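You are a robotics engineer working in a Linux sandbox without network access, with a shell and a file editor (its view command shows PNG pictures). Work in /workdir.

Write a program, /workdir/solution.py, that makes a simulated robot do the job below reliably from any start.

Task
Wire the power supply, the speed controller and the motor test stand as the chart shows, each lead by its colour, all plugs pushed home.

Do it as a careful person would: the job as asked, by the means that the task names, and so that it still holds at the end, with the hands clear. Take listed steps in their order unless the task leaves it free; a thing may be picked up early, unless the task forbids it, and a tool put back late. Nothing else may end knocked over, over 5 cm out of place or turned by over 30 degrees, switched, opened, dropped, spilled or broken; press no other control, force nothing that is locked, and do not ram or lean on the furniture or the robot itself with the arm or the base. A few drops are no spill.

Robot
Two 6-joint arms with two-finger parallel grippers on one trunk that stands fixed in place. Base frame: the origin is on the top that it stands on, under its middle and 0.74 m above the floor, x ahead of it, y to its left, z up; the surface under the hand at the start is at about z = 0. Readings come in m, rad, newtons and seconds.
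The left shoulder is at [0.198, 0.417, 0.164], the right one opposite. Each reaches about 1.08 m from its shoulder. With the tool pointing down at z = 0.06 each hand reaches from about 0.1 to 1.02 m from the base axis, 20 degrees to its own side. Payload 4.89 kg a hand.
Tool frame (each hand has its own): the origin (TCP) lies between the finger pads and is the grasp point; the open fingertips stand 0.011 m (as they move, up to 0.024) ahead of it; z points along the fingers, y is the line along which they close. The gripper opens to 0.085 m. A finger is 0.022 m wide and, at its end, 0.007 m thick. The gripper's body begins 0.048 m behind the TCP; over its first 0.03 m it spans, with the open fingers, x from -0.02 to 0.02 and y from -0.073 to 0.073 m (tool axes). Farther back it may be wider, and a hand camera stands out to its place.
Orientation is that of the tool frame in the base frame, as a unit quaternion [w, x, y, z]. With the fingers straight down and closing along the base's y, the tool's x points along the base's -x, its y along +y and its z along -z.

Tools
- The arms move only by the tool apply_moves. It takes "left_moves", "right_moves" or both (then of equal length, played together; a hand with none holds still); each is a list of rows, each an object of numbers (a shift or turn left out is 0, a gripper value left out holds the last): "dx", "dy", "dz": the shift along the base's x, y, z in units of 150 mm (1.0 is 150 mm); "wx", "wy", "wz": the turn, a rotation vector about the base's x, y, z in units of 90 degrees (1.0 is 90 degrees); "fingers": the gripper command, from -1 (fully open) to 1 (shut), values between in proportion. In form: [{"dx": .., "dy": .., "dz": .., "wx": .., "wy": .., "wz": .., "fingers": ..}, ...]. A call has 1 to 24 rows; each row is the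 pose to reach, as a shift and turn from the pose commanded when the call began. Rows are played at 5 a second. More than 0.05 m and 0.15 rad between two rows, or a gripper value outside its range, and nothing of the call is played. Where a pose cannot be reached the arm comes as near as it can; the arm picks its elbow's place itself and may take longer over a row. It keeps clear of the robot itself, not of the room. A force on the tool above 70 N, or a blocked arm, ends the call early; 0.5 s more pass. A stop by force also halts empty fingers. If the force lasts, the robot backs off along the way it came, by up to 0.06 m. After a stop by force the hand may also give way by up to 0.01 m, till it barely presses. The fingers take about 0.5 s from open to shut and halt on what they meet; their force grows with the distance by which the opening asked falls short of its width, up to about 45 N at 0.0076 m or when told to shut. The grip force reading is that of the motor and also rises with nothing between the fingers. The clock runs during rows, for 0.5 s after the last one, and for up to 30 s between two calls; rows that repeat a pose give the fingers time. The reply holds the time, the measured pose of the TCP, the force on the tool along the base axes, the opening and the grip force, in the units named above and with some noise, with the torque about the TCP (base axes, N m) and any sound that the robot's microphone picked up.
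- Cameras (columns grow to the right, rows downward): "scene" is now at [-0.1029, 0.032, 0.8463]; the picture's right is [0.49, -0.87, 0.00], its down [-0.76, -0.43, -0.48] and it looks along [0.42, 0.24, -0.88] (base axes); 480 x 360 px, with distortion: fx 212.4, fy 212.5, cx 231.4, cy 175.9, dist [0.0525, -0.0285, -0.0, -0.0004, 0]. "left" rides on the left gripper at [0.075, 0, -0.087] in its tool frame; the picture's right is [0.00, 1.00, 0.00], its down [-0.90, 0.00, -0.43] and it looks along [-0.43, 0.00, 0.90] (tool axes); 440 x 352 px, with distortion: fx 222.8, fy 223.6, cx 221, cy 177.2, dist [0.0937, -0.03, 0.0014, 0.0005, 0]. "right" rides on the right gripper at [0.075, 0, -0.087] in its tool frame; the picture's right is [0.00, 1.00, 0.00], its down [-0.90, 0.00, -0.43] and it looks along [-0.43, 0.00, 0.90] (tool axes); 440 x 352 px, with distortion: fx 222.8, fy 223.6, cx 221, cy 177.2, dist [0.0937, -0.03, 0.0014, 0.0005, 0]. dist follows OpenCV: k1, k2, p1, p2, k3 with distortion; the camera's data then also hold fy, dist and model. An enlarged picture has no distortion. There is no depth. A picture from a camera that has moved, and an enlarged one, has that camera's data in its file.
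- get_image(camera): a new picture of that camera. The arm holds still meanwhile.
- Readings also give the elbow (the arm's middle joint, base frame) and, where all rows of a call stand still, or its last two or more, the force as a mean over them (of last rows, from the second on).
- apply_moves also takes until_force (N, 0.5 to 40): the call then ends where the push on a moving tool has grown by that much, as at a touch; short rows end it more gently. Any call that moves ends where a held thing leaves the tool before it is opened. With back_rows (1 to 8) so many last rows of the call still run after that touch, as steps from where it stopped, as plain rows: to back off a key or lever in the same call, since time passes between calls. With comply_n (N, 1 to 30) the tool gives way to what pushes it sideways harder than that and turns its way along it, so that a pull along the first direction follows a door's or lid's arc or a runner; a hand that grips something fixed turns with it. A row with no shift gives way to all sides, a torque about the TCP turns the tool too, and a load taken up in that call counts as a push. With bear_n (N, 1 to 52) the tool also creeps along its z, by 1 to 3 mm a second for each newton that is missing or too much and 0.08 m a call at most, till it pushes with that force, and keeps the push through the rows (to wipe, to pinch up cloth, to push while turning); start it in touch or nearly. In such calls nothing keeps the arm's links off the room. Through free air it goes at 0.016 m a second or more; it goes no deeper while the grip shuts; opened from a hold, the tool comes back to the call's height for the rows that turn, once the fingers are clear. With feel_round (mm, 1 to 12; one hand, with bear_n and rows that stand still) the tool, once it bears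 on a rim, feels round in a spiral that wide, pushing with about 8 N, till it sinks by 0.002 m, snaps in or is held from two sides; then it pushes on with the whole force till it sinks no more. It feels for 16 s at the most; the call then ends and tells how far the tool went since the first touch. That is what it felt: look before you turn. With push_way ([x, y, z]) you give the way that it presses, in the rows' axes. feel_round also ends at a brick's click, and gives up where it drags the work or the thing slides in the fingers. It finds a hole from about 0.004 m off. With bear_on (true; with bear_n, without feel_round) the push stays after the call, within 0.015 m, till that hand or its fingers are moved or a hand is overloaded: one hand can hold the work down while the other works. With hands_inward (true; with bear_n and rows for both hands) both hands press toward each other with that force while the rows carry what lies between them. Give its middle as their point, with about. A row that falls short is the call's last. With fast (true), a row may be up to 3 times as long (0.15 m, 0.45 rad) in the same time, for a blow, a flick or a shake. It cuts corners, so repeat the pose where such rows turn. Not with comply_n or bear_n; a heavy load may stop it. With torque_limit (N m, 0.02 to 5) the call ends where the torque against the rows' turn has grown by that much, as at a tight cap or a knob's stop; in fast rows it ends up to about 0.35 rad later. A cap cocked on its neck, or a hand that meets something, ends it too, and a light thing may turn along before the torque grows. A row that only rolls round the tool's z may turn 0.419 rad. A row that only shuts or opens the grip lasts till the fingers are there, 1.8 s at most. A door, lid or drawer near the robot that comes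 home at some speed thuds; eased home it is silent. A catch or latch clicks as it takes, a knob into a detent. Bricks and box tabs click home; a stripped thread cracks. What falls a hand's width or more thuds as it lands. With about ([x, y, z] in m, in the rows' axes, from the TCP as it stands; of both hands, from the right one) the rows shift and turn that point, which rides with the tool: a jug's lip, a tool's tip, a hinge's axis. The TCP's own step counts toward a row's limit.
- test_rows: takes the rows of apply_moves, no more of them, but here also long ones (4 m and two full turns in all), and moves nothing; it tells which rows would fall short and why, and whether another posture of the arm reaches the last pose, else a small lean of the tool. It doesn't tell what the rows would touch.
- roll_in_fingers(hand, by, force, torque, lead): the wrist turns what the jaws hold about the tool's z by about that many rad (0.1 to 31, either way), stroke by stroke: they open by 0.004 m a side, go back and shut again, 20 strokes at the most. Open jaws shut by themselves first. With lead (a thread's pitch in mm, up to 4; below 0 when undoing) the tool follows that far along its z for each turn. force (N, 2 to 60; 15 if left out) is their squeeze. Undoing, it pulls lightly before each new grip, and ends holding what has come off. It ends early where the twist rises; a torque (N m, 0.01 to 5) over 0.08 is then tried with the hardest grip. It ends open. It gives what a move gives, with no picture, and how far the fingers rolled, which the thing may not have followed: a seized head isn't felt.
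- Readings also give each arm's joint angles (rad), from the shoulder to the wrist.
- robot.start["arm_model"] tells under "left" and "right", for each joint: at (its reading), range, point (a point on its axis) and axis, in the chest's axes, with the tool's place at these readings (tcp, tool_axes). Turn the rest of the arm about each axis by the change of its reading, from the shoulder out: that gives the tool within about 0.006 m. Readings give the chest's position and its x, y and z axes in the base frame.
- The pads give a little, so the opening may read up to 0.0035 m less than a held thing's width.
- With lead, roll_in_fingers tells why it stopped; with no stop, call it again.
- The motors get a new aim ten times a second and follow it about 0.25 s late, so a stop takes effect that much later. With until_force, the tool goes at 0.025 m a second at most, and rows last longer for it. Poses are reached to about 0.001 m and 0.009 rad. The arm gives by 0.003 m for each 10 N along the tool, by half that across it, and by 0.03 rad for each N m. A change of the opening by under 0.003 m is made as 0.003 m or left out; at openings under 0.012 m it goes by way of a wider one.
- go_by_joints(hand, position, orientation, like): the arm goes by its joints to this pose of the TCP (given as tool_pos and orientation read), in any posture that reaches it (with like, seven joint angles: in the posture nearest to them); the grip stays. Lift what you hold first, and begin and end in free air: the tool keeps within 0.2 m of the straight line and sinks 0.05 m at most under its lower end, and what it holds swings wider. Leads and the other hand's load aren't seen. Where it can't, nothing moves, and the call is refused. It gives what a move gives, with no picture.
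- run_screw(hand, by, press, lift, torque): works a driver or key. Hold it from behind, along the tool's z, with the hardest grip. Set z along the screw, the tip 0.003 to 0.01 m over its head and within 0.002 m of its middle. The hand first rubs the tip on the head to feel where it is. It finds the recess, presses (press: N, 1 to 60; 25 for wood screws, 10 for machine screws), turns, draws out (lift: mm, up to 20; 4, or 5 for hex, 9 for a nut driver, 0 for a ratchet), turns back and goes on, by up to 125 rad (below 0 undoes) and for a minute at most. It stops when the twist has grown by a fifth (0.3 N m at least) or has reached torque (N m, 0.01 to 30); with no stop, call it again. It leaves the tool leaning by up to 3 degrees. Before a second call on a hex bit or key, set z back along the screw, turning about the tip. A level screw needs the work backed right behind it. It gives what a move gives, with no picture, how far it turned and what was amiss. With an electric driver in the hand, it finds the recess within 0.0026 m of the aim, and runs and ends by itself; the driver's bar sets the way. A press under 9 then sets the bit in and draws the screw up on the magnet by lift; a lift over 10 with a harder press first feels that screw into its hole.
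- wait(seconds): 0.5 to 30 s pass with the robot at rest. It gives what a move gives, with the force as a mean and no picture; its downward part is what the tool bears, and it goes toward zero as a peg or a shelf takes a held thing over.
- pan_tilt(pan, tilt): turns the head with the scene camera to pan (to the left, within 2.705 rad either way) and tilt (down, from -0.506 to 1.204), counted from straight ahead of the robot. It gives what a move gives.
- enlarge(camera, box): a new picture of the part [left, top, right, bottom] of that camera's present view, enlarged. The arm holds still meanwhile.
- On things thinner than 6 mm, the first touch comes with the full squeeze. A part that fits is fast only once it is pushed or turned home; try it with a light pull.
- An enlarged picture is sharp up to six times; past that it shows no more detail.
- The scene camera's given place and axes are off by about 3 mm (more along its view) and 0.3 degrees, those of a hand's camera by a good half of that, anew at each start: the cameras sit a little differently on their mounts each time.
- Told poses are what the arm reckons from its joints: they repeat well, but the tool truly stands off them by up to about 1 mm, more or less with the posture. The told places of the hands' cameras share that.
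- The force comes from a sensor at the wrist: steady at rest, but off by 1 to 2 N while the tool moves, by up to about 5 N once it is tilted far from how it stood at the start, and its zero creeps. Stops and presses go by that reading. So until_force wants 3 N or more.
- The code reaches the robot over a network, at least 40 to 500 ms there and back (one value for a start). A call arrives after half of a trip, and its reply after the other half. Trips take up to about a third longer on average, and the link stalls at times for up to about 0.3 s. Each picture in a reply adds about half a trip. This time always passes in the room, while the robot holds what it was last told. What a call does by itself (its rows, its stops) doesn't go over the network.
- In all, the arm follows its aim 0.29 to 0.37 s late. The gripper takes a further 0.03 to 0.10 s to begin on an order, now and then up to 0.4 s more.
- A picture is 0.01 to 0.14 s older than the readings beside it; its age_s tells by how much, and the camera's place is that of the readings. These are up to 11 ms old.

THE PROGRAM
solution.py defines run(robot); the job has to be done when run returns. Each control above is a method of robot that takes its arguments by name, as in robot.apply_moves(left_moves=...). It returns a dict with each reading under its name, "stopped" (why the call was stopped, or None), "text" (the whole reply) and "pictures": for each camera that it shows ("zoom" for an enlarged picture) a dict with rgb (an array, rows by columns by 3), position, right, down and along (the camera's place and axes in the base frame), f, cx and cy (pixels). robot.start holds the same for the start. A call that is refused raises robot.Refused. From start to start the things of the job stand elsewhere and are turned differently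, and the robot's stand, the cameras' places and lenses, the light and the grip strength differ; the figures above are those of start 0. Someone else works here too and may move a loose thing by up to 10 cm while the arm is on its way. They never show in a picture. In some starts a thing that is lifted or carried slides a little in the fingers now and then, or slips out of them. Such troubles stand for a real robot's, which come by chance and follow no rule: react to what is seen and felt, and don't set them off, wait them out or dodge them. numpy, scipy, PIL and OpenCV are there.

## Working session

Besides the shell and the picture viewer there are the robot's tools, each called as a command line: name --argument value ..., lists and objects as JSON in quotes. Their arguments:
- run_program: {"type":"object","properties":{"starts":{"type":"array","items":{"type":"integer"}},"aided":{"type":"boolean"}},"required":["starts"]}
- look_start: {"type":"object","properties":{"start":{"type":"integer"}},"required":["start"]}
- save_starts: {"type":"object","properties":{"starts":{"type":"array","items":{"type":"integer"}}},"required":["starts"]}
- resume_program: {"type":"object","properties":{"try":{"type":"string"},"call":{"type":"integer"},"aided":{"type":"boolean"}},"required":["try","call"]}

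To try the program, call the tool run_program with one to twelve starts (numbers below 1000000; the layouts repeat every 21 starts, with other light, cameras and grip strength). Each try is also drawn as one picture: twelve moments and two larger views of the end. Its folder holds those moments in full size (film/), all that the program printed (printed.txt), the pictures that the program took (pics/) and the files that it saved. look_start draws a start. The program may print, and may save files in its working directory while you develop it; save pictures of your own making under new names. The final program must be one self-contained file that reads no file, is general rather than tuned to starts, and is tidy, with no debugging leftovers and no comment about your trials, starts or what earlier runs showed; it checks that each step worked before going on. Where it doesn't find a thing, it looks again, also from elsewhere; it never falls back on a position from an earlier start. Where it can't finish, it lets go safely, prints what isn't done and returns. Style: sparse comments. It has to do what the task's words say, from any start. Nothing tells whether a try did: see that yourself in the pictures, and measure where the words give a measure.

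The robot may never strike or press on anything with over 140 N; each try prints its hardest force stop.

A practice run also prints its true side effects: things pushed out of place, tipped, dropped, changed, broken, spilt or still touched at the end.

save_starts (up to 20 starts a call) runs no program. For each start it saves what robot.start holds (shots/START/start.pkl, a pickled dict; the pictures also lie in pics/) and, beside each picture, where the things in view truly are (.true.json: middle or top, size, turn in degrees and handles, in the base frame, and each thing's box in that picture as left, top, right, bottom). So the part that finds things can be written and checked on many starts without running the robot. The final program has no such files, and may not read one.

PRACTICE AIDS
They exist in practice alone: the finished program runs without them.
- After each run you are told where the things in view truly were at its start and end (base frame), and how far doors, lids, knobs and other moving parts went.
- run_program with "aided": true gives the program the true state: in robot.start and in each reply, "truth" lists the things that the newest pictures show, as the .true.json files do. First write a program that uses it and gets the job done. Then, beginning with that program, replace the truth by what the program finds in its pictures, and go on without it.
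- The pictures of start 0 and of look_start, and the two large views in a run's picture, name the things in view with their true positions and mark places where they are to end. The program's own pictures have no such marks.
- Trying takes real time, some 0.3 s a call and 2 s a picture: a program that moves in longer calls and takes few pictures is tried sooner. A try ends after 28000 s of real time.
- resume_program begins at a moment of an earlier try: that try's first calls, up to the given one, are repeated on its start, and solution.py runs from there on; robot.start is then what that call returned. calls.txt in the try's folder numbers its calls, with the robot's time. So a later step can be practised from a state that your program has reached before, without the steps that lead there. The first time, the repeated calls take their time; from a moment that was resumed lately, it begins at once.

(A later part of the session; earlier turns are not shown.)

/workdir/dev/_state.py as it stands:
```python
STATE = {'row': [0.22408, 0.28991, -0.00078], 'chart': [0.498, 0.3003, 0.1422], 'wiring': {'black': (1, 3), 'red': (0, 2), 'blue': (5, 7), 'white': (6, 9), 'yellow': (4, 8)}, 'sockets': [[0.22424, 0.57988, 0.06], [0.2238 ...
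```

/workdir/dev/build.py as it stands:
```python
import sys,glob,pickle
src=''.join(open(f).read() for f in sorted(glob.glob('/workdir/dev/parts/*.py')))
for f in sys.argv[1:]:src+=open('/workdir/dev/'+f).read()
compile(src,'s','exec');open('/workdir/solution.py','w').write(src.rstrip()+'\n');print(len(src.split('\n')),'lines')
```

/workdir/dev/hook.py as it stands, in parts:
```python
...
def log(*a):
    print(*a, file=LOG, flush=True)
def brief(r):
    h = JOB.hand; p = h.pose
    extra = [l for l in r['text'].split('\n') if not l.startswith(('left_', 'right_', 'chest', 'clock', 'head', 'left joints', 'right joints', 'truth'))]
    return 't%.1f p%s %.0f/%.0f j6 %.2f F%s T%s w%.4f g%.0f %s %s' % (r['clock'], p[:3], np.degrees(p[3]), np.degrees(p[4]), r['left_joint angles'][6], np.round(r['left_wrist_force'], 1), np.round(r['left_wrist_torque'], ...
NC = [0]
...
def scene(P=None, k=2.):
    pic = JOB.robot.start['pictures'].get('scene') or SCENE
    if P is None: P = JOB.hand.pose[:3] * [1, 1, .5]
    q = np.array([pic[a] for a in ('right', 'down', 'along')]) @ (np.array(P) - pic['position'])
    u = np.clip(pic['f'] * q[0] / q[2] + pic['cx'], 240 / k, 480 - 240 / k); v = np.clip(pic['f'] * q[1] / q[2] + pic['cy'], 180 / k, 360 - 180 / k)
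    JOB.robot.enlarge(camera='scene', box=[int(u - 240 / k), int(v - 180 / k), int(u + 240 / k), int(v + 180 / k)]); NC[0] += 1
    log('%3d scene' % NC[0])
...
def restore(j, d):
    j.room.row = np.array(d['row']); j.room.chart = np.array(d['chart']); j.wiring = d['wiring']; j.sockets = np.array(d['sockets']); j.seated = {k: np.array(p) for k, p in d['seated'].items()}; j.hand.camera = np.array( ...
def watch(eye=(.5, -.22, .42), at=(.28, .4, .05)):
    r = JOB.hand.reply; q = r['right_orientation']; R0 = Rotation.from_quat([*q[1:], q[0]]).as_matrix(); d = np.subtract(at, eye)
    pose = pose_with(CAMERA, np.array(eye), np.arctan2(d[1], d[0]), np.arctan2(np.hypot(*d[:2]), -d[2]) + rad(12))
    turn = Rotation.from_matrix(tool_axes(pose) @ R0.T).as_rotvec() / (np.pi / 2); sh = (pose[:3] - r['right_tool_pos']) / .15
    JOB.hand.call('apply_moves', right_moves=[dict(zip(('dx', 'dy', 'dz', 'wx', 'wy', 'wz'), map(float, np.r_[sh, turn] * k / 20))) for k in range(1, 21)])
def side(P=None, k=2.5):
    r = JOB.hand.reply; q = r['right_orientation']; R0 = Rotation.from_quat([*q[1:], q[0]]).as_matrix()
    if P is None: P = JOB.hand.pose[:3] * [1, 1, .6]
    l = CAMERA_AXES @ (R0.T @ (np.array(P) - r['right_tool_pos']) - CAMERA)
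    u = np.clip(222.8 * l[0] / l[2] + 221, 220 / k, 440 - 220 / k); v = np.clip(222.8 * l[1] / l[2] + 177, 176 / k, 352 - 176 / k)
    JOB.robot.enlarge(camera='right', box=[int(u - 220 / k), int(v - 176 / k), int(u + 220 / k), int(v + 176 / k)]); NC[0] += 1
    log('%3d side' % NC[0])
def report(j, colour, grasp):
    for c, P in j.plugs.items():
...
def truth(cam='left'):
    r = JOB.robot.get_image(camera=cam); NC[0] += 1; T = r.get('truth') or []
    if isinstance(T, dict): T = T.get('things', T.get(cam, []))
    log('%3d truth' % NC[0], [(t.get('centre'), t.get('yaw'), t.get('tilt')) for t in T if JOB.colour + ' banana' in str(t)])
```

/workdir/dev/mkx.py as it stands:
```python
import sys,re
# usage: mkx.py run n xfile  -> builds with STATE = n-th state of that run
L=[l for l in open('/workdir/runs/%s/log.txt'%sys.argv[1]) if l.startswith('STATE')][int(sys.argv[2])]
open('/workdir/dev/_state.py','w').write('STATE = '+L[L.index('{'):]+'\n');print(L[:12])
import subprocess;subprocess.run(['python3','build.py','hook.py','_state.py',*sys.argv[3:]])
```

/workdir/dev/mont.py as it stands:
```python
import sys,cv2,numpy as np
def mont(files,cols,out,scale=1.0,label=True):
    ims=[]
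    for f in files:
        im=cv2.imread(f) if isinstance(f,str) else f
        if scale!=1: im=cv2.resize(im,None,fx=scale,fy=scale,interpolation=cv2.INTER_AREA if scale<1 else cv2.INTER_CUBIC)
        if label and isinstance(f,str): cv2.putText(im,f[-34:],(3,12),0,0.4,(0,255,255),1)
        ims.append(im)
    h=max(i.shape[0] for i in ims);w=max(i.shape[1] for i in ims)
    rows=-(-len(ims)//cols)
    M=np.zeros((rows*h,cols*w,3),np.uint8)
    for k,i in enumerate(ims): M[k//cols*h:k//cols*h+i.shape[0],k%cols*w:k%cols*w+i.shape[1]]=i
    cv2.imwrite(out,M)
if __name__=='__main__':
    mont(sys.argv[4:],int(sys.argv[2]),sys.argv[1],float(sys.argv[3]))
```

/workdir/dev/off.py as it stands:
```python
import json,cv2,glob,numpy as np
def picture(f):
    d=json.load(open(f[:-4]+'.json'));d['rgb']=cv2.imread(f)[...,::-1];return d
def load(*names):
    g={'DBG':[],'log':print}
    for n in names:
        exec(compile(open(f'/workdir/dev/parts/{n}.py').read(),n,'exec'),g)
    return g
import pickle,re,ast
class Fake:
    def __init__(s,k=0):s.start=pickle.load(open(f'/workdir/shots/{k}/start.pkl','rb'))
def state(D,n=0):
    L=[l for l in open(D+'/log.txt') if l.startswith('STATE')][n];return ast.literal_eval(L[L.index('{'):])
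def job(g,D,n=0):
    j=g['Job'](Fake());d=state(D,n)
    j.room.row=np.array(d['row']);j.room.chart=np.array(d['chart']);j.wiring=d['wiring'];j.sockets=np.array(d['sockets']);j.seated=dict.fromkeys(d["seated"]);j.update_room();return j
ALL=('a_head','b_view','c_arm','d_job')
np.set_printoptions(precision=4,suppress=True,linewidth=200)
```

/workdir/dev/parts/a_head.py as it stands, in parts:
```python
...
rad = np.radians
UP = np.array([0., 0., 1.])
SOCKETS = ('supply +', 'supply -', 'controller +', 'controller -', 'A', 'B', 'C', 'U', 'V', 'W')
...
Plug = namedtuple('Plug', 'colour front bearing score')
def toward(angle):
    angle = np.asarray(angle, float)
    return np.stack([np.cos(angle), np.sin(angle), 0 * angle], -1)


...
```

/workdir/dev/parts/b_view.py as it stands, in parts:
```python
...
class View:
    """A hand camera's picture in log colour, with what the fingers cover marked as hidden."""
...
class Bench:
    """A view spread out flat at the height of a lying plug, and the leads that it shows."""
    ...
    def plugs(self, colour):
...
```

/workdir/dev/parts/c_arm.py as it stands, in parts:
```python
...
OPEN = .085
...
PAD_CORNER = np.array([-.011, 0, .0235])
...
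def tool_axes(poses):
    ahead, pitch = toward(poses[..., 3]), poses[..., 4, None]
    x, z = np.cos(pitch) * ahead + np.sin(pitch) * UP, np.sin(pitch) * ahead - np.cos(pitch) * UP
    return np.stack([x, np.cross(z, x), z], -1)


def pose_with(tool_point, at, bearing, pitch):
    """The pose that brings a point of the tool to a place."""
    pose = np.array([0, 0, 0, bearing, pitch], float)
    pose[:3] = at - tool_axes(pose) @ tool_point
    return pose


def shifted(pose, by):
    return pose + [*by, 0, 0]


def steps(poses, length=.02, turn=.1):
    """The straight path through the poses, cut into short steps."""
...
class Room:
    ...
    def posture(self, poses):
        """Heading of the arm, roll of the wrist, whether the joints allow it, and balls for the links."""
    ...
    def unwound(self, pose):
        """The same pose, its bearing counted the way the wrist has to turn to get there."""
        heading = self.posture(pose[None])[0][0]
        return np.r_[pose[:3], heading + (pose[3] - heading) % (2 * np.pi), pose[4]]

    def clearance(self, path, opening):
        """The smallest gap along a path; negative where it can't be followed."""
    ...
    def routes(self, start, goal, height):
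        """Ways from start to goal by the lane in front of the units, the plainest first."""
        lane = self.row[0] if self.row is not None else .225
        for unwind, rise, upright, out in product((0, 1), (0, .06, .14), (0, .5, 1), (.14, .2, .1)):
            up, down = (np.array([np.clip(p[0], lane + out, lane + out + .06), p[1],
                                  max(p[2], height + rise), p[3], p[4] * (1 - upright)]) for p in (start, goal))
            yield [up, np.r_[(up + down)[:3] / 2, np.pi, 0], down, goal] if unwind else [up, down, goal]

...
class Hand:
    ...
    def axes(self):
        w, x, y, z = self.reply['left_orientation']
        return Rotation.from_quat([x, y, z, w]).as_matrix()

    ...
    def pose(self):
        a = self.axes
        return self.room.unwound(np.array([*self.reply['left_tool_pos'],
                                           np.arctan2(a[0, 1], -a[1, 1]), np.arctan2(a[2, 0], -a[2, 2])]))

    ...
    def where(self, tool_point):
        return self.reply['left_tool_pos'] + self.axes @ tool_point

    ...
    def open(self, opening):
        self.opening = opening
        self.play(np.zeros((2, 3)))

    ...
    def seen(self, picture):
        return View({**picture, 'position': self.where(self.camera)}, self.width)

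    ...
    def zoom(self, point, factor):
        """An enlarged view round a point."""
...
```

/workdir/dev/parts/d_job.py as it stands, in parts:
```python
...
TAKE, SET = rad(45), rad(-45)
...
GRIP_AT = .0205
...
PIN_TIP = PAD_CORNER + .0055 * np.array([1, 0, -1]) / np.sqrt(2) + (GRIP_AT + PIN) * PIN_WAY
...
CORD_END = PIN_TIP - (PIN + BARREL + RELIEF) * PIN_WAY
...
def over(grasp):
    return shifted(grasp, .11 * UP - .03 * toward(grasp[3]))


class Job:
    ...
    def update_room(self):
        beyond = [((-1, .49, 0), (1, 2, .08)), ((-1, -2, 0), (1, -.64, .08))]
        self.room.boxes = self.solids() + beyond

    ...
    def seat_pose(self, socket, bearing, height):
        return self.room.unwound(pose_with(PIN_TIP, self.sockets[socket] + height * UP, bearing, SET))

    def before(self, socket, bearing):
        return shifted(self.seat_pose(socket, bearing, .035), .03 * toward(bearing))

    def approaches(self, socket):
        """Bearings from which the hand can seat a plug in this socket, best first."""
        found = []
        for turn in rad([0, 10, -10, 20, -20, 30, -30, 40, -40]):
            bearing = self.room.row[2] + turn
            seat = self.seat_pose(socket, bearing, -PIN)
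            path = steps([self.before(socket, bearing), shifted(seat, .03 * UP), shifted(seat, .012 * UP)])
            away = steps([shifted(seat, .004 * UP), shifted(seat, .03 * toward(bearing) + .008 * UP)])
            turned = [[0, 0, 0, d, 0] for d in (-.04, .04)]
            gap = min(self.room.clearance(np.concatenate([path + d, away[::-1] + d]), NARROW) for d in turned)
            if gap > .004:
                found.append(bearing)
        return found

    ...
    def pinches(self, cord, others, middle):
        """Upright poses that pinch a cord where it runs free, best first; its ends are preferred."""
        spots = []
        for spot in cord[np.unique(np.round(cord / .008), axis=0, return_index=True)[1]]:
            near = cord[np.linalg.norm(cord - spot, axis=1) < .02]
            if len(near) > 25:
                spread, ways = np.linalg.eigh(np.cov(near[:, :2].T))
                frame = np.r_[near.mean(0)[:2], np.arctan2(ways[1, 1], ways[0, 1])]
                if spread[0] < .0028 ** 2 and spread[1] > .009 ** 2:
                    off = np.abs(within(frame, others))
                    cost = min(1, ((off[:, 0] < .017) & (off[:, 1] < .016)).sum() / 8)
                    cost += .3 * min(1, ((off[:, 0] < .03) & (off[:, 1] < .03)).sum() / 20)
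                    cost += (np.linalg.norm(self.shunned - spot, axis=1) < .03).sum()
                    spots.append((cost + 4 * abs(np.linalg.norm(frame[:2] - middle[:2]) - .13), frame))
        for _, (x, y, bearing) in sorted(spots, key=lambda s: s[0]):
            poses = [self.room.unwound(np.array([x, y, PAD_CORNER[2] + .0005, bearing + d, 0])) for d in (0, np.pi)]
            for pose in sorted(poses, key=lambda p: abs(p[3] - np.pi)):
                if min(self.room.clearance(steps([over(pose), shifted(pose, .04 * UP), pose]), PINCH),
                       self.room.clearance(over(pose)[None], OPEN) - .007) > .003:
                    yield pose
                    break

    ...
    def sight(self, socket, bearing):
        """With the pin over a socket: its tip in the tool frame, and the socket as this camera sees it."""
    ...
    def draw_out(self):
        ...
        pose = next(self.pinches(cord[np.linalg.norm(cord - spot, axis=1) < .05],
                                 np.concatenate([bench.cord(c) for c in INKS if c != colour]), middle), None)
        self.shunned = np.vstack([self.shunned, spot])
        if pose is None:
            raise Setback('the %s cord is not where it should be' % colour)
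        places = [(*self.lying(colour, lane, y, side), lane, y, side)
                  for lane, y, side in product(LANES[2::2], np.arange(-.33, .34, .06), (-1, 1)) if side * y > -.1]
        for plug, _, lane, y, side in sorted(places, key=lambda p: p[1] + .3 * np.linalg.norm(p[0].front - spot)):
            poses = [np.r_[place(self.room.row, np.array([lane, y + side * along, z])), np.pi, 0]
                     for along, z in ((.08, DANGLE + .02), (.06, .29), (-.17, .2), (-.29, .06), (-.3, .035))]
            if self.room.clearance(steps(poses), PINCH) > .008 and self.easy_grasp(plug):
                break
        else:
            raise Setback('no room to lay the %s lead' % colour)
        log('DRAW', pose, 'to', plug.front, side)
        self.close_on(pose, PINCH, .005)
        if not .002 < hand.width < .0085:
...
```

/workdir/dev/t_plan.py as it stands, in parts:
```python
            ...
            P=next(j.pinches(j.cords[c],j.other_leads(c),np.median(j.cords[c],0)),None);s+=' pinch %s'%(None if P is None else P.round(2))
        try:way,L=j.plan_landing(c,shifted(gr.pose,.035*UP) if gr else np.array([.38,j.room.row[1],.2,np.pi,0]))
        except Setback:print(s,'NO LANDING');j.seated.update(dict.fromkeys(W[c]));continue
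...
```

View /tmp/m.png

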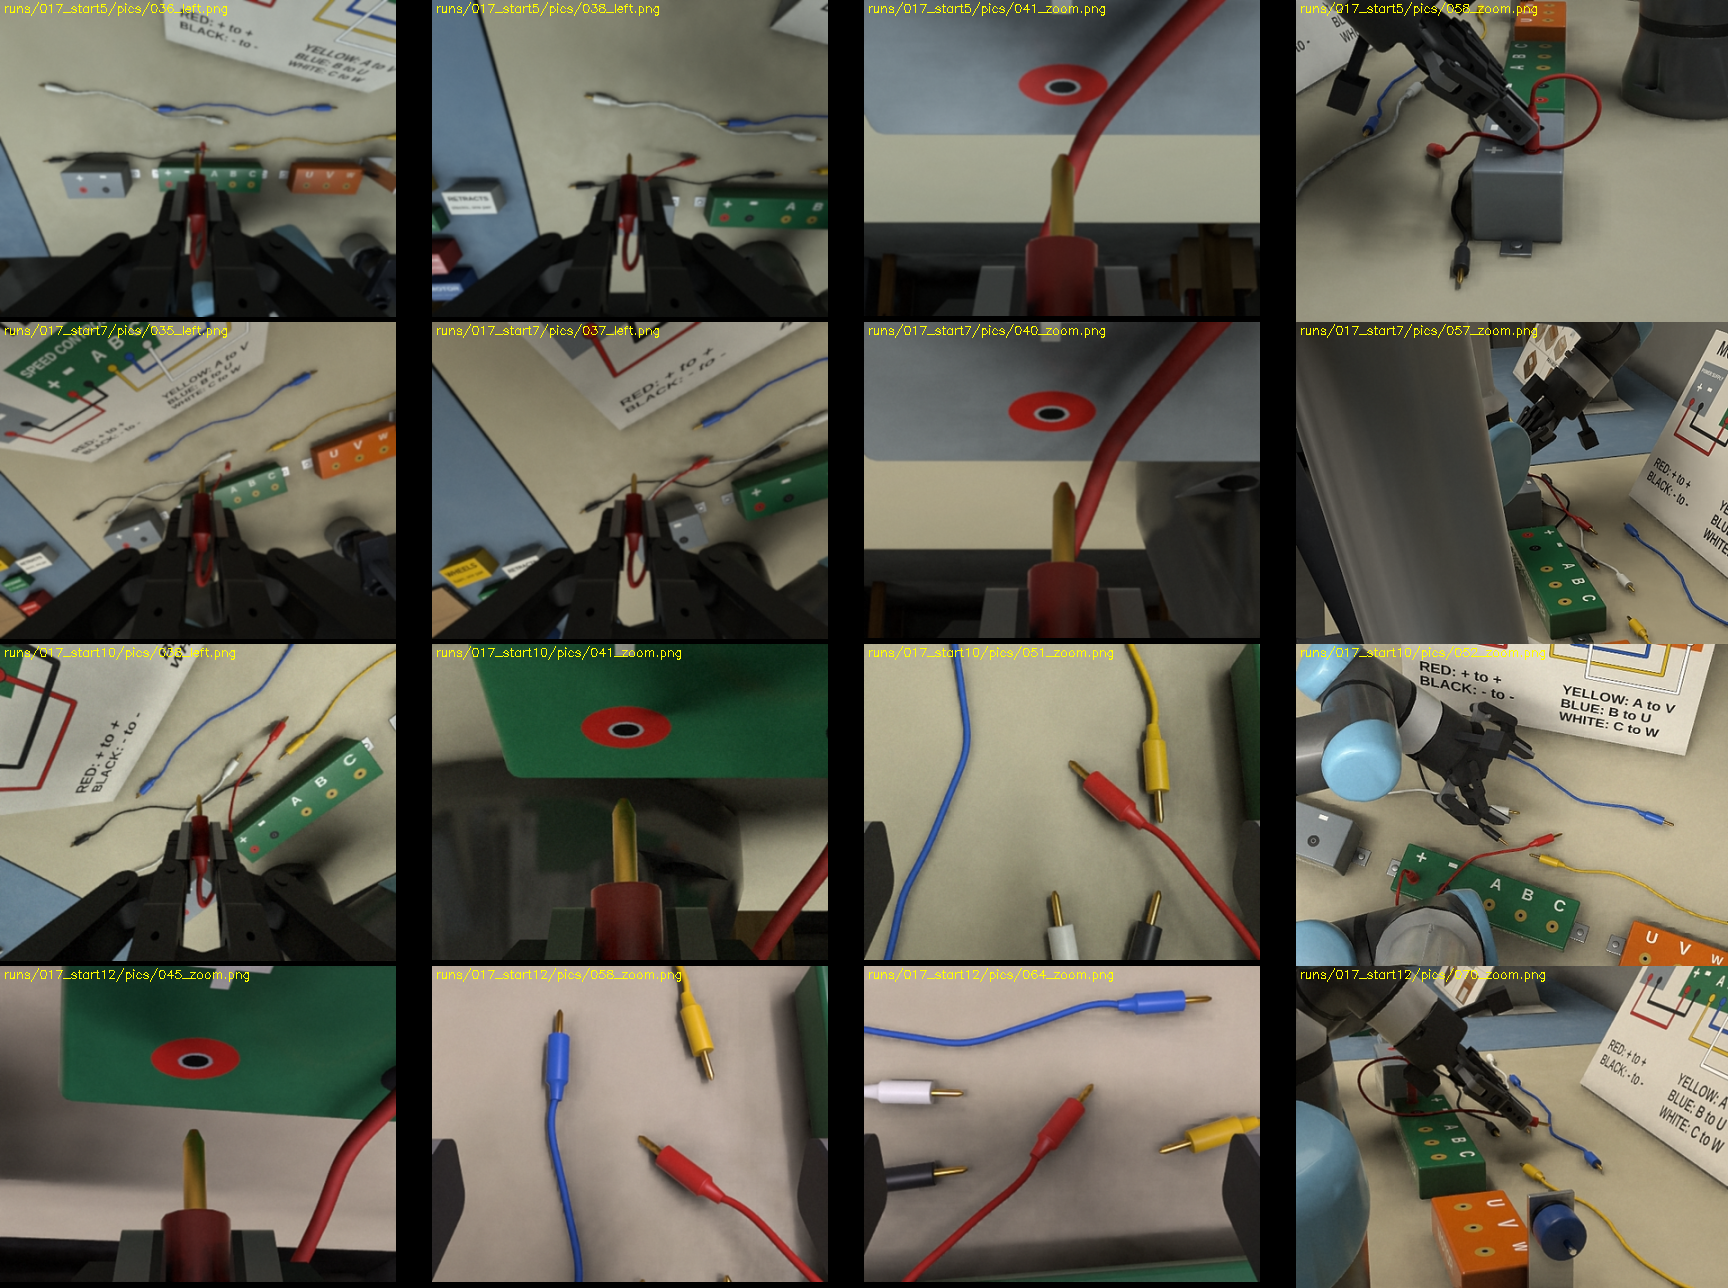

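```bash
cd /workdir/dev && python3 - <<'EOF'
def sub(f,a,b,n=1):
    s=open(f).read();assert s.count(a)>=1,(f,a);open(f,'w').write(s.replace(a,b) if n==0 else s.replace(a,b,n))
f='parts/c_arm.py'
sub(f,"""    ahead, pitch = toward(poses[..., 3]), poses[..., 4, None]
    x, z = np.cos(pitch) * ahead + np.sin(pitch) * UP, np.sin(pitch) * ahead - np.cos(pitch) * UP
""","""    ahead, pitch, bank = toward(poses[..., 3]), poses[..., 4, None], poses[..., 5, None]
    up = np.cos(bank) * UP + np.sin(bank) * np.cross(ahead, UP)
    x, z = np.cos(pitch) * ahead + np.sin(pitch) * up, np.sin(pitch) * ahead - np.cos(pitch) * up
""")
sub(f,"def pose_with(tool_point, at, bearing, pitch):","def pose_with(tool_point, at, bearing, pitch, bank=0):")
sub(f,"np.array([0, 0, 0, bearing, pitch], float)","np.array([0, 0, 0, bearing, pitch, bank], float)")
sub(f,"pose + [*by, 0, 0]","pose + [*by, 0, 0, 0]")
sub(f,"% (2 * np.pi), pose[4]]","% (2 * np.pi), pose[4:]]")
sub(f,"p[3], p[4] * (1 - upright)])","p[3], *p[4:] * (1 - upright)])")
sub(f,"np.pi, 0], down, goal]","np.pi, 0, 0], down, goal]")
sub(f,"""np.array([*self.reply['left_tool_pos'],
                                           np.arctan2(a[0, 1], -a[1, 1]), np.arctan2(a[2, 0], -a[2, 2])]))""","""np.array([*self.reply['left_tool_pos'], np.arctan2(a[0, 1], -a[1, 1]),
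                                           np.arctan2(a[2, 0], -a[2, 2]), -np.arcsin(a[2, 1])]))""")
f='parts/d_job.py'
sub(f,"[[0, 0, 0, d, 0] for d","[[0, 0, 0, d, 0, 0] for d")
sub(f,"bearing + d, 0])) for d","bearing + d, 0, 0])) for d")
sub(f,"z])), np.pi, 0]","z])), np.pi, 0, 0]")
sub('t_plan.py',"np.pi,0]","np.pi,0,0]")
sub('hook.py',"%.0f/%.0f j6","%.0f/%.0f/%.0f j6");sub('hook.py',"np.degrees(p[4]), r[","np.degrees(p[4]), np.degrees(p[5]), r[")
EOF
cat > /tmp/t.py <<'EOF'
import sys;sys.path.insert(0,'/workdir/dev')
from off import *
g=load(*ALL);globals().update(g)
for D in ('017_start5','017_start7','017_start10','017_start12'):
    j=job(g,'/workdir/runs/'+D);print(D,j.room.row,j.room.chart)
    for k,side in ((0,-1),(2,-1),(5,1),(7,1)):
      S=j.sockets[k]
      for p,r in ((-45,45),(-30,45),(-20,45),(-30,60)):
        out=[]
        for b in (0,20,-20,40,-40):
            P=[j.room.unwound(pose_with(CORD_END,np.array([S[0]+.14,S[1]+y*side,z]),rad(b),rad(p),rad(-side*r))) for y,z in ((.25,.36),(.2,.28),(.05,.2))]
            hv=j.seat_pose(k,0,.03);P.append(hv)
            out.append('%6.3f(%4.1f)'%(j.room.clearance(steps(P),.012),j.room.posture(P[0][None])[1][0]))
        print(' ',SOCKETS[k],p,r,' '.join(out))
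j=job(g,'/workdir/runs/017_start10');j.seated={2:None};j.update_room()
pl=Plug('red',np.array([.3505,.2319,.006]),rad(318),0);spot=(pl.front-GRIP_AT*toward(pl.bearing))*[1,1,0]
for sk in (0,-.2,-.4,-.6,-.8):
    pose=j.room.unwound(pose_with(PAD_CORNER,spot,pl.bearing+sk,TAKE));print(sk,j.room.posture(pose[None])[:3],j.room.clearance(pose[None],.03),j.room.clearance(over(pose)[None],OPEN))
EOF
python3 /tmp/t.py
```

```text
017_start5 [0.2248 0.4413 0.0036] [ 0.4833  0.3283 -0.24  ]
  supply + -45 45 -1.000(-2.6) -1.000(-2.5) -1.000(-2.9) -1.000(-2.4) -1.000( 3.1)
  supply + -30 45 -1.000(-2.8) -1.000(-2.6) -1.000(-3.1) -1.000(-2.4)  0.051( 2.7)
  supply + -20 45 -1.000(-2.9) -1.000(-2.6)  0.051( 3.0) -1.000(-2.4)  0.051( 2.5)
  supply + -30 60 -1.000(-2.5) -1.000(-2.3) -1.000(-2.8) -1.000(-2.1)  0.051( 2.9)
  controller + -45 45 -1.000(-2.4) -1.000(-2.3) -1.000(-2.5) -1.000(-2.2) -1.000(-2.7)
  controller + -30 45 -1.000(-2.4) -1.000(-2.3) -1.000(-2.6) -1.000(-2.1) -1.000(-2.9)
  controller + -20 45 -1.000(-2.5) -1.000(-2.3) -1.000(-2.7) -1.000(-2.1) -1.000(-3.0)
  controller + -30 60 -1.000(-2.2) -1.000(-2.0) -1.000(-2.3) -1.000(-1.9) -1.000(-2.6)
  B -45 45  0.051( 2.1)  0.051( 2.2)  0.027( 2.0)  0.051( 2.3)  0.009( 1.8)
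  B -30 45  0.051( 2.0)  0.051( 2.2)  0.051( 1.9)  0.051( 2.3)  0.050( 1.7)
  B -20 45  0.051( 2.0)  0.051( 2.1)  0.051( 1.8)  0.051( 2.3)  0.051( 1.7)
  B -30 60  0.051( 1.9)  0.051( 2.0)  0.051( 1.8)  0.051( 2.1)  0.018( 1.7)
  U -45 45 -1.000( 2.2) -1.000( 2.3) -1.000( 2.1) -1.000( 2.4) -1.000( 2.0)
  U -30 45 -1.000( 2.2) -1.000( 2.3) -1.000( 2.0) -1.000( 2.4) -1.000( 1.9)
  U -20 45 -1.000( 2.1) -1.000( 2.3) -1.000( 2.0) -1.000( 2.4) -1.000( 1.9)
  U -30 60 -1.000( 2.0) -1.000( 2.0) -1.000( 1.9) -1.000( 2.1) -1.000( 1.8)
017_start7 [ 0.2249  0.2389 -0.0008] [0.4553 0.304  0.0889]
  supply + -45 45 -1.000(-2.4) -1.000(-2.3) -1.000(-2.5) -1.000(-2.2) -1.000(-2.7)
  supply + -30 45 -1.000(-2.4) -1.000(-2.3) -1.000(-2.6) -1.000(-2.1) -1.000(-2.9)
  supply + -20 45 -1.000(-2.4) -1.000(-2.2) -1.000(-2.7) -1.000(-2.1) -1.000(-3.0)
  supply + -30 60 -1.000(-2.1) -1.000(-2.0) -1.000(-2.3) -1.000(-1.9) -1.000(-2.5)
  controller + -45 45 -1.000(-2.2) -1.000(-2.1) -1.000(-2.3) -1.000(-2.0) -1.000(-2.5)
  controller + -30 45 -1.000(-2.2) -1.000(-2.1) -1.000(-2.4) -1.000(-1.9) -1.000(-2.6)
  controller + -20 45 -1.000(-2.2) -1.000(-2.0) -1.000(-2.4) -1.000(-1.9) -1.000(-2.6)
  controller + -30 60 -1.000(-2.0) -1.000(-1.9) -1.000(-2.1) -1.000(-1.8) -1.000(-2.3)
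  B -45 45 -1.000( 2.2) -1.000( 2.3) -1.000( 2.1) -1.000( 2.4) -1.000( 2.0)
  B -30 45 -1.000( 2.2) -1.000( 2.3) -1.000( 2.1) -1.000( 2.5) -1.000( 1.9)
  B -20 45 -1.000( 2.2) -1.000( 2.3) -1.000( 2.0) -1.000( 2.5) -1.000( 1.9)
  B -30 60 -1.000( 2.0) -1.000( 2.1) -1.000( 1.9) -1.000( 2.2) -1.000( 1.8)
  U -45 45 -1.000( 2.4) -1.000( 2.5) -0.069( 2.3) -1.000( 2.7) -0.070( 2.2)
  U -30 45 -1.000( 2.4) -1.000( 2.6) -0.060( 2.3) -1.000( 2.8) -0.060( 2.2)
  U -20 45 -1.000( 2.5) -1.000( 2.7) -0.051( 2.3) -1.000( 2.9) -0.052( 2.1)
  U -30 60 -1.000( 2.2) -1.000( 2.3) -0.068( 2.1) -1.000( 2.4) -0.066( 2.0)
017_start10 [0.2244 0.2895 0.0002] [0.498  0.2999 0.1422]
  supply + -45 45 -1.000(-2.4) -1.000(-2.3) -1.000(-2.6) -1.000(-2.2) -1.000(-2.8)
  supply + -30 45 -1.000(-2.5) -1.000(-2.3) -1.000(-2.7) -1.000(-2.2) -1.000(-3.0)
  supply + -20 45 -1.000(-2.5) -1.000(-2.3) -1.000(-2.8) -1.000(-2.2) -1.000( 3.1)
  supply + -30 60 -1.000(-2.2) -1.000(-2.1) -1.000(-2.4) -1.000(-2.0) -1.000(-2.7)
  controller + -45 45 -1.000(-2.3) -1.000(-2.2) -1.000(-2.4) -1.000(-2.0) -1.000(-2.5)
  controller + -30 45 -1.000(-2.2) -1.000(-2.1) -1.000(-2.4) -1.000(-2.0) -1.000(-2.6)
  controller + -20 45 -1.000(-2.2) -1.000(-2.1) -1.000(-2.4) -1.000(-1.9) -1.000(-2.7)
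  controller + -30 60 -1.000(-2.0) -1.000(-1.9) -1.000(-2.2) -1.000(-1.8) -1.000(-2.3)
  B -45 45 -1.000( 2.2) -1.000( 2.3) -1.000( 2.1) -1.000( 2.4) -1.000( 2.0)
  B -30 45 -1.000( 2.1) -1.000( 2.3) -1.000( 2.0) -1.000( 2.4) -1.000( 1.9)
  B -20 45 -1.000( 2.1) -1.000( 2.2) -1.000( 2.0) -1.000( 2.4) -1.000( 1.8)
  B -30 60 -1.000( 1.9) -1.000( 2.0) -1.000( 1.9) -1.000( 2.1) -1.000( 1.8)
  U -45 45 -1.000( 2.4) -1.000( 2.5) -1.000( 2.3) -1.000( 2.6) -1.000( 2.2)
  U -30 45 -1.000( 2.4) -1.000( 2.5) -0.045( 2.2) -1.000( 2.7) -0.047( 2.1)
  U -20 45 -1.000( 2.4) -1.000( 2.5) -0.040( 2.2) -1.000( 2.7) -0.038( 2.1)
  U -30 60 -1.000( 2.1) -1.000( 2.2) -1.000( 2.0) -1.000( 2.3) -1.000( 1.9)
017_start12 [ 0.2246  0.1399 -0.0017] [0.4993 0.1556 0.0533]
  supply + -45 45 -1.000(-2.3) -1.000(-2.2) -1.000(-2.4) -1.000(-2.1) -1.000(-2.6)
  supply + -30 45 -1.000(-2.3) -1.000(-2.1) -1.000(-2.5) -1.000(-2.0) -1.000(-2.7)
  supply + -20 45 -1.000(-2.3) -1.000(-2.1) -1.000(-2.5) -1.000(-2.0) -1.000(-2.8)
  supply + -30 60 -1.000(-2.1) -1.000(-2.0) -1.000(-2.2) -1.000(-1.9) -1.000(-2.4)
  controller + -45 45 -1.000(-2.2) -1.000(-2.0) -1.000(-2.3) -1.000(-1.9) -1.000(-2.4)
  controller + -30 45 -1.000(-2.1) -1.000(-2.0) -1.000(-2.3) -1.000(-1.8) -1.000(-2.5)
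  controller + -20 45 -1.000(-2.1) -1.000(-1.9) -1.000(-2.3) -1.000(-1.8) -1.000(-2.5)
  controller + -30 60 -1.000(-1.9) -1.000(-1.8) -1.000(-2.1) -1.000(-1.7) -1.000(-2.2)
  B -45 45 -1.000( 2.3) -1.000( 2.4) -1.000( 2.2) -1.000( 2.5) -1.000( 2.1)
  B -30 45 -1.000( 2.3) -1.000( 2.5) -1.000( 2.2) -1.000( 2.6) -1.000( 2.1)
  B -20 45 -1.000( 2.3) -1.000( 2.5) -1.000( 2.2) -1.000( 2.7) -0.028( 2.0)
  B -30 60 -1.000( 2.1) -1.000( 2.2) -1.000( 2.0) -1.000( 2.3) -1.000( 1.9)
  U -45 45 -1.000( 2.5) -1.000( 2.7) -1.000( 2.4) -1.000( 2.9) -0.074( 2.3)
  U -30 45 -1.000( 2.6) -1.000( 2.9) -1.000( 2.4)  0.051(-3.1) -0.059( 2.3)
  U -20 45 -1.000( 2.7) -1.000( 3.0) -1.000( 2.5)  0.051(-2.8) -0.049( 2.3)
  U -30 60 -1.000( 2.3) -1.000( 2.5) -1.000( 2.2) -1.000( 2.9) -0.068( 2.0)
0 (array([0.7204]), array([1.736]), array([False])) -1.0 -1.0
-0.2 (array([0.7263]), array([1.4459]), array([False])) -1.0 -1.0
-0.4 (array([0.6796]), array([1.2351]), array([False])) -1.0 -1.0
-0.6 (array([0.6149]), array([1.0602]), array([False])) -1.0 0.006358004735490863
-0.8 (array([0.5424]), array([0.9077]), array([ True])) 0.011283518253268824 0.030349731981245007
```

```bash
cd /workdir/dev && python3 -c "
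import pickle;s=pickle.load(open('../shots/0/start.pkl','rb'));print(s['arm_model']['left'])"
cat > x6.py <<'EOF'
def run(robot):
    j=Job(robot);h=j.hand;restore(j,STATE);h.opening=0;j.colour='red'
    watch((.42,.02,.3),(.3,.7,.15))
    S=j.sockets[0]
    def P(lane,y,z,b,p,r=0):return j.room.unwound(pose_with(CORD_END,np.array([S[0]+lane,S[1]+y,z]),rad(b),rad(p),rad(r)))
    def go(*ps):
        log('clear',j.room.clearance(steps([h.pose,*ps]),.012));h.go(list(ps),step=.025,rest=1);side(h.pose[:3]*[1,1,0]+[0,0,max(h.pose[2]-.05,.07)],2.2);truth()
    go(P(.14,-.29,.38,290,-45,50))
    go(P(.14,-.29,.38,290,-45,0),P(.14,-.29,.36,350,-45))
    go(P(.14,-.27,.27,350,-45),P(.14,-.08,.24,355,-45))
    go(P(.12,-.02,.17,360,-45))
    go(j.before(0,0),j.seat_pose(0,0,.014))
    j.sight(0,0);scene()
EOF
python3 mkx.py 017_start5 0 x6.py
```

```text
{'at': [-1.54584, 0.0466, 0.0, 1.65562, 1.70222, 1.57062, -1.54566], 'range': [[-2.96706, 2.96706], [-1.65806, 1.95477], [0.0, 0.0], [0.03491, 2.86234], [-1.15192, 4.76475], [-2.96706, 2.96706], [-3.05433, 3.05433]], 'point': [[0.06, 0.42, 0.0], [0.198, 0.4166, 0.0], [0.198, 0.4166, 0.0], [0.0675, 0.4396, 0.4246], [0.0772, 0.8281, 0.3732], [0.2042, 0.8249, 0.3732], [0.2067, 0.9249, 0.2733]], 'axis': [[0.0, 0.0, -1.0], [-0.9997, 0.025, 0.0], [0.0, 0.0, 0.0], [-0.9997, 0.025, 0.0], [0.9997, -0.025, 0.0], [0.025, 0.9997, 0.0001], [-0.0001, -0.0001, 1.0]], 'slides': [False, False, False, False, False, False, False], 'tcp': [0.2067, 0.9249, 0.1312], 'tool_axes': [[-1.0, -0.0001, -0.0001], [-0.0001, 1.0, 0.0001], [0.0001, 0.0001, -1.0]]}
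1178 lines
STATE 14 {'r
```

resume_program --try "017_start5" --call 27 --aided true

```text
start 5: the program crashed; ended at 81 s after 17 calls; force stops 0; side effects: red lead b is still touched; picture: runs/018_start5/film.png
truly, at the start (base frame, m): red test lead middle [0.377, 0.148, 0.003]; red banana plug middle [0.374, 0.321, 0.006], turned 2.0 degrees; red banana plug middle [0.38, -0.026, 0.006], turned 4.0 degrees; black test lead middle [0.287, 0.639, 0.003]; black banana plug middle [0.273, 0.813, 0.006], turned 6.0 degrees; black banana plug middle [0.301, 0.466, 0.006], turned 7.0 degrees; yellow test lead middle [0.324, 0.197, 0.003]; yellow banana plug middle [0.311, 0.37, 0.006], turned 5.0 degrees; yellow banana plug middle [0.337, 0.023, 0.006], turned 180.0 degrees; blue test lead middle [0.399, 0.372, 0.003]; blue banana plug middle [0.399, 0.547, 0.006], turned 2.0 degrees; blue banana plug middle [0.4, 0.199, 0.006], turned 2.0 degrees; white test lead middle [0.405, 0.595, 0.003]; white banana plug middle [0.437, 0.766, 0.006], turned -9.0 degrees; white banana plug middle [0.374, 0.424, 0.006], turned -8.0 degrees; retract box middle [0.255, 1.005, 0.016], turned -90.0 degrees
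truly, at the end (base frame, m): red test lead middle [0.229, 0.639, 0.07]; red banana plug middle [0.307, 0.509, 0.008], turned 40.0 degrees; red banana plug middle [0.224, 0.73, 0.1], turned 4.0 degrees; black test lead middle [0.287, 0.639, 0.003]; black banana plug middle [0.273, 0.813, 0.006], turned 6.0 degrees; black banana plug middle [0.301, 0.466, 0.006], turned 7.0 degrees; yellow test lead middle [0.324, 0.197, 0.003]; yellow banana plug middle [0.311, 0.37, 0.006], turned 5.0 degrees; blue test lead middle [0.399, 0.372, 0.003]; blue banana plug middle [0.399, 0.547, 0.006], turned 2.0 degrees; blue banana plug middle [0.4, 0.199, 0.006], turned 2.0 degrees; white test lead middle [0.405, 0.595, 0.003]; white banana plug middle [0.437, 0.766, 0.006], turned -9.0 degrees; white banana plug middle [0.374, 0.424, 0.006], turned -8.0 degrees; retract box middle [0.255, 1.005, 0.016], turned -90.0 degrees; wiring chart middle [0.572, 0.304, 0.133], turned -103.0 degrees
Traceback (most recent call last):
  File "solution.py", line 1177, in run
    j.sight(0,0);scene()
                 ~~~~~^^
  File "solution.py", line 1132, in scene
    pic = JOB.robot.start['pictures'].get('scene') or SCENE
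                                                      ^^^^^
NameError: name 'SCENE' is not defined
```

```bash
cd /workdir && cut -c1-180 runs/018_start5/log.txt; python3 dev/mont.py /tmp/m.png 4 .95 $(ls runs/018_start5/pics/*.png | tail -11)
```

```text
  1 run mv0 19s t61.2 p[0.4144 0.4697 0.3685] 360/-0/0 j6 2.62 F[ 0.   0.  -1.1] T[ 0.   -0.02  0.01] w0.0119 g36  
clear 0.13152580953808735
  2 run mv15 22s t65.0 p[0.3743 0.4245 0.3763] 290/-45/50 j6 2.48 F[0.3 1.1 0. ] T[-0.13  0.1   0.01] w0.0119 g36  
  3 side
  4 truth [([0.326, 0.47, 0.092], 16.0, 2), ([0.382, 0.447, 0.363], -68.0, 49)]
clear 0.10224078305292077
  5 run mv18 24s t70.2 p[0.3833 0.4378 0.3526] 350/-45/-0 j6 2.83 F[-1.1  1.2  0. ] T[-0.11 -0.12  0.07] w0.0119 g37  
  6 side
  7 truth [([0.321, 0.443, 0.08], 25.0, 4), ([0.365, 0.44, 0.334], -6.0, 1)]
clear 0.09956982987576805
  8 run mv13 18s t74.2 p[0.3821 0.6494 0.2339] 355/-45/0 j6 2.56 F[-0.9  0.4 -0.3] T[-0.01 -0.07 -0.02] w0.0119 g36  
  9 side
 10 truth [([0.317, 0.497, 0.015], 33.0, 56), ([0.364, 0.65, 0.215], -2.0, 1)]
clear 0.10380348682042832
 11 run mv5 9s t76.7 p[0.3627 0.7108 0.1629] 360/-45/-0 j6 2.51 F[-0.8  0.3 -0.3] T[ 0.   -0.05 -0.02] w0.0119 g36  
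 12 side
 13 truth [([0.314, 0.502, 0.008], 29.0, 75), ([0.344, 0.71, 0.143], 4.0, 1)]
clear 0.03494365081389596
 14 run mv7 12s t79.6 p[0.2431 0.7307 0.1192] 360/-45/-0 j6 2.31 F[-0.7  0.6  0.6] T[-0.03 -0.12  0.03] w0.0119 g37  
 15 side
 16 truth [([0.307, 0.509, 0.008], 40.0, 75), ([0.224, 0.73, 0.1], 4.0, 1)]
 17 sight<run enlarge 2s 
      held [0.8 0.3 1.  0.4] 0.84 ring [ 0.  -0.9 -0.5] 0.71
```

View /tmp/m.png

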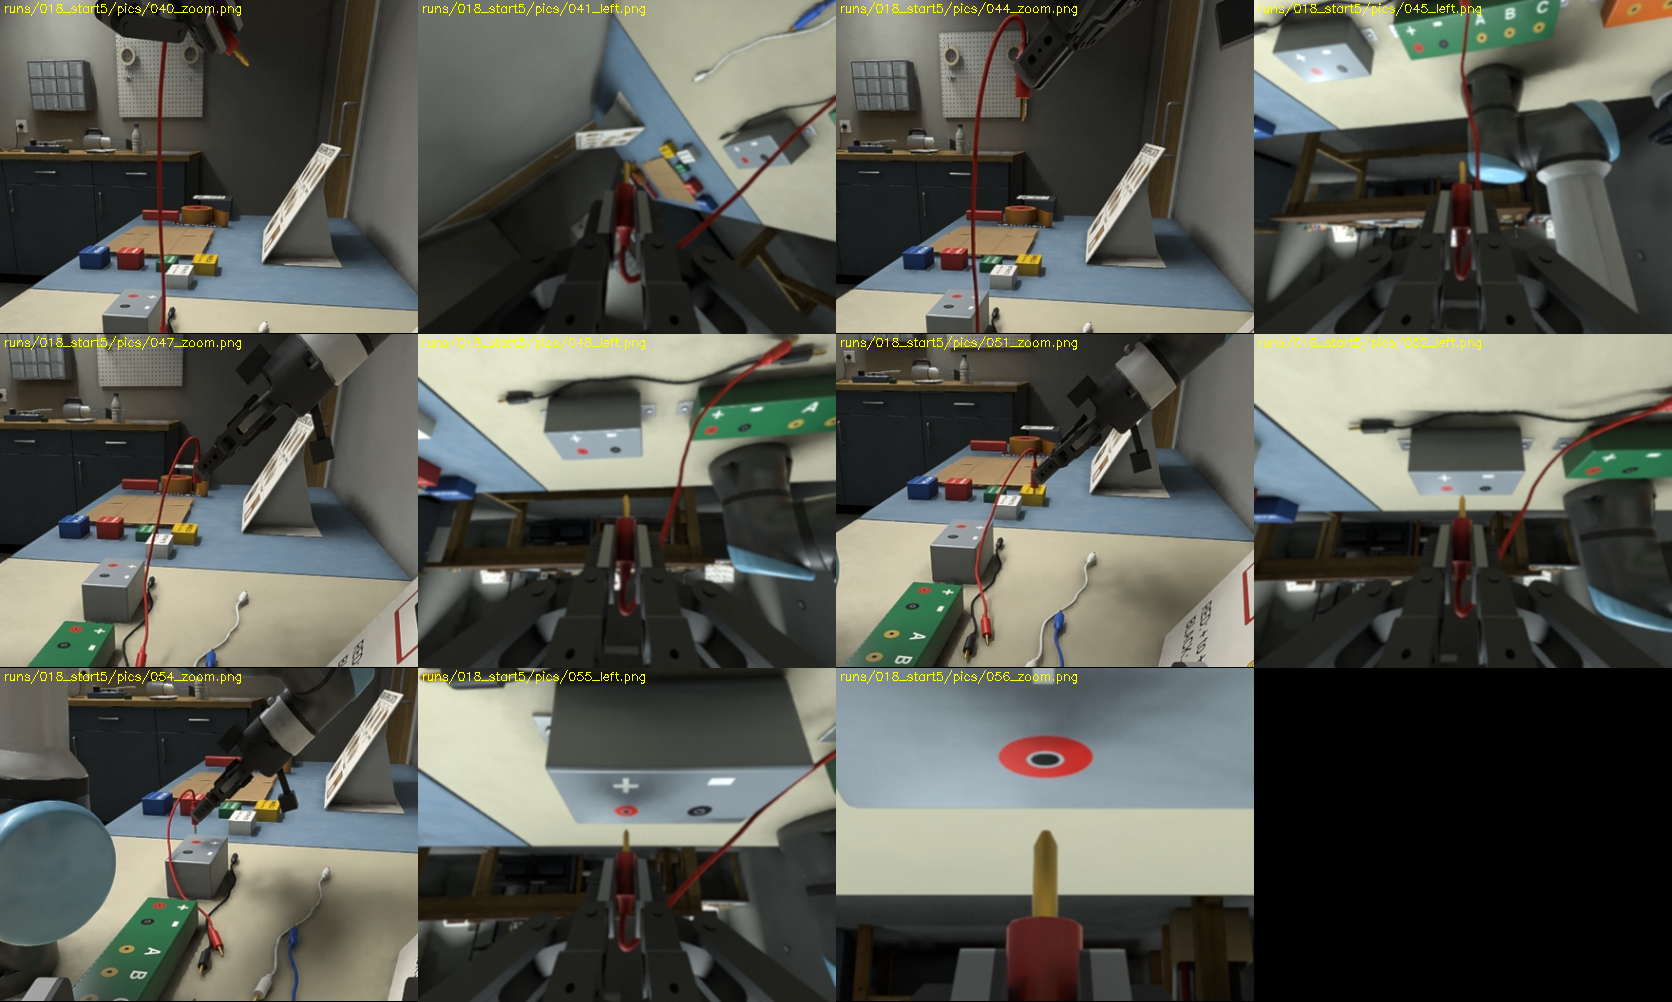

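```bash
cd /workdir/dev && python3 - <<'EOF'
s=open('hook.py').read()
s=s.replace("""    pic = JOB.robot.start['pictures'].get('scene') or SCENE
""","""    pic = JOB.robot.start['pictures'].get('scene')
    if pic is None: pic = JOB.robot.get_image(camera='scene')['pictures']['scene']; NC[0] += 1
""")
s=s.replace("    JOB.robot.enlarge(camera='right', box=[int(u - 220 / k), int(v - 176 / k), int(u + 220 / k), int(v + 176 / k)]); NC[0] += 1\n    log('%3d side' % NC[0])\n","    r = JOB.robot.enlarge(camera='right', box=[int(u - 220 / k), int(v - 176 / k), int(u + 220 / k), int(v + 176 / k)]); NC[0] += 1\n    log('%3d side' % NC[0]); return r\n")
s+='''def feasible(pose):
    h = JOB.hand; path = steps([h.pose, pose], .1, .5)
    turns = Rotation.from_matrix(tool_axes(path) @ h.axes.T).as_rotvec() / (np.pi / 2); sh = (path[:, :3] - h.pose[:3]) / .15
    NC[0] += 1
    return JOB.robot.test_rows(left_moves=[dict(zip(('dx', 'dy', 'dz', 'wx', 'wy', 'wz'), map(float, [*a, *b]))) for a, b in zip(sh, turns)])['text']
'''
open('hook.py','w').write(s)
EOF
cat > x6.py <<'EOF'
def run(robot):
    j=Job(robot);h=j.hand;restore(j,STATE);h.opening=0;j.colour='red'
    for y in (.2,.28,.36):
        for b in (285,300,315,330):
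            p=j.room.unwound(pose_with(PAD_CORNER,np.array([.33,y,.001]),rad(b),TAKE))
            w=p[:3]-.242*tool_axes(p)[:,2]-j.room.base
            log(y,b,'r %.3f'%np.hypot(*w[:2]),j.room.clearance(p[None],.03),feasible(p)[:260].replace('\n',' '))
    watch((.42,.05,.33),(.3,.55,.0))
    def go(*ps):
        log('clear',j.room.clearance(steps([h.pose,*ps]),.012));h.go(list(ps),step=.027,rest=1)
    for k,name in ((0,'A'),(0,'B'),(0,'C'),(2,'A'),(2,'B'),(2,'D')):
        S=j.sockets[k]
        def P(lane,y,z,b,p=-45):return j.room.unwound(pose_with(CORD_END,np.array([S[0]+lane,S[1]+y,z]),rad(b),rad(p)))
        hv=j.seat_pose(k,0,.014);b=345 if k==0 else 320
        go(P(.165,-.1,.33,350 if k==0 else 335),P(.165,-.28,.36,b))
        near=shifted(hv,[.05,-.028,.035])
        tail={'A':[P(.165,0,.15,360),near],'B':[P(.165,-.04,.13,360),shifted(hv,[.03,-.01,.025])],'C':[P(.15,.03,.17,360),shifted(hv,[.03,.01,.03])],'D':[P(.165,-.06,.14,360),shifted(hv,[.06,-.06,.03])]}[name]
        go(P(.165,-.26,.27,b),P(.165,-.03,.24,355),*tail,shifted(hv,[0,0,.008]),hv)
        T=S*[1,1,0]+[.11,-.17,0];v=View(side(T+[-.03,.03,0],3)['pictures']['zoom'],.085);v.seen[:]=1
        for p in Bench(v,T-.1,T+.1,.001).plugs('red'):log('RESULT',k,name,(p.front-S)[:2],np.degrees(p.bearing).round()-360)
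        h.zoom(h.where(PIN_TIP),2)
        go(shifted(hv,[.03,0,.05]))
EOF
python3 mkx.py 017_start5 0 x6.py
```

```text
1193 lines
STATE 14 {'r
```

resume_program --try "017_start5" --call 27 --aided true

```text
start 5: the program ran to its end; ended at 148 s after 49 calls; force stops 0; side effects: red lead b is still touched; picture: runs/019_start5/film.png
truly, at the start (base frame, m): red test lead middle [0.377, 0.148, 0.003]; red banana plug middle [0.374, 0.321, 0.006], turned 2.0 degrees; red banana plug middle [0.38, -0.026, 0.006], turned 4.0 degrees; black test lead middle [0.287, 0.639, 0.003]; black banana plug middle [0.273, 0.813, 0.006], turned 6.0 degrees; black banana plug middle [0.301, 0.466, 0.006], turned 7.0 degrees; yellow test lead middle [0.324, 0.197, 0.003]; yellow banana plug middle [0.311, 0.37, 0.006], turned 5.0 degrees; yellow banana plug middle [0.337, 0.023, 0.006], turned 180.0 degrees; blue test lead middle [0.399, 0.372, 0.003]; blue banana plug middle [0.399, 0.547, 0.006], turned 2.0 degrees; blue banana plug middle [0.4, 0.199, 0.006], turned 2.0 degrees; white test lead middle [0.405, 0.595, 0.003]; white banana plug middle [0.437, 0.766, 0.006], turned -9.0 degrees; white banana plug middle [0.374, 0.424, 0.006], turned -8.0 degrees; retract box middle [0.255, 1.005, 0.016], turned -90.0 degrees
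truly, at the end (base frame, m): red test lead middle [0.269, 0.469, 0.075]; red banana plug middle [0.357, 0.355, 0.006], turned 41.0 degrees; red banana plug middle [0.255, 0.54, 0.125], turned 4.0 degrees; black test lead middle [0.285, 0.642, 0.003]; black banana plug middle [0.273, 0.815, 0.006], turned 7.0 degrees; black banana plug middle [0.301, 0.47, 0.006], turned 13.0 degrees; yellow test lead middle [0.324, 0.197, 0.003]; yellow banana plug middle [0.311, 0.37, 0.006], turned 5.0 degrees; yellow banana plug middle [0.337, 0.023, 0.006], turned 180.0 degrees; blue test lead middle [0.399, 0.373, 0.003]; blue banana plug middle [0.399, 0.547, 0.006], turned 3.0 degrees; blue banana plug middle [0.4, 0.199, 0.006], turned 3.0 degrees; white test lead middle [0.406, 0.594, 0.003]; white banana plug middle [0.437, 0.766, 0.006], turned -10.0 degrees; white banana plug middle [0.378, 0.422, 0.006], turned 71.0 degrees; wiring chart middle [0.572, 0.304, 0.133], turned -103.0 degrees
```

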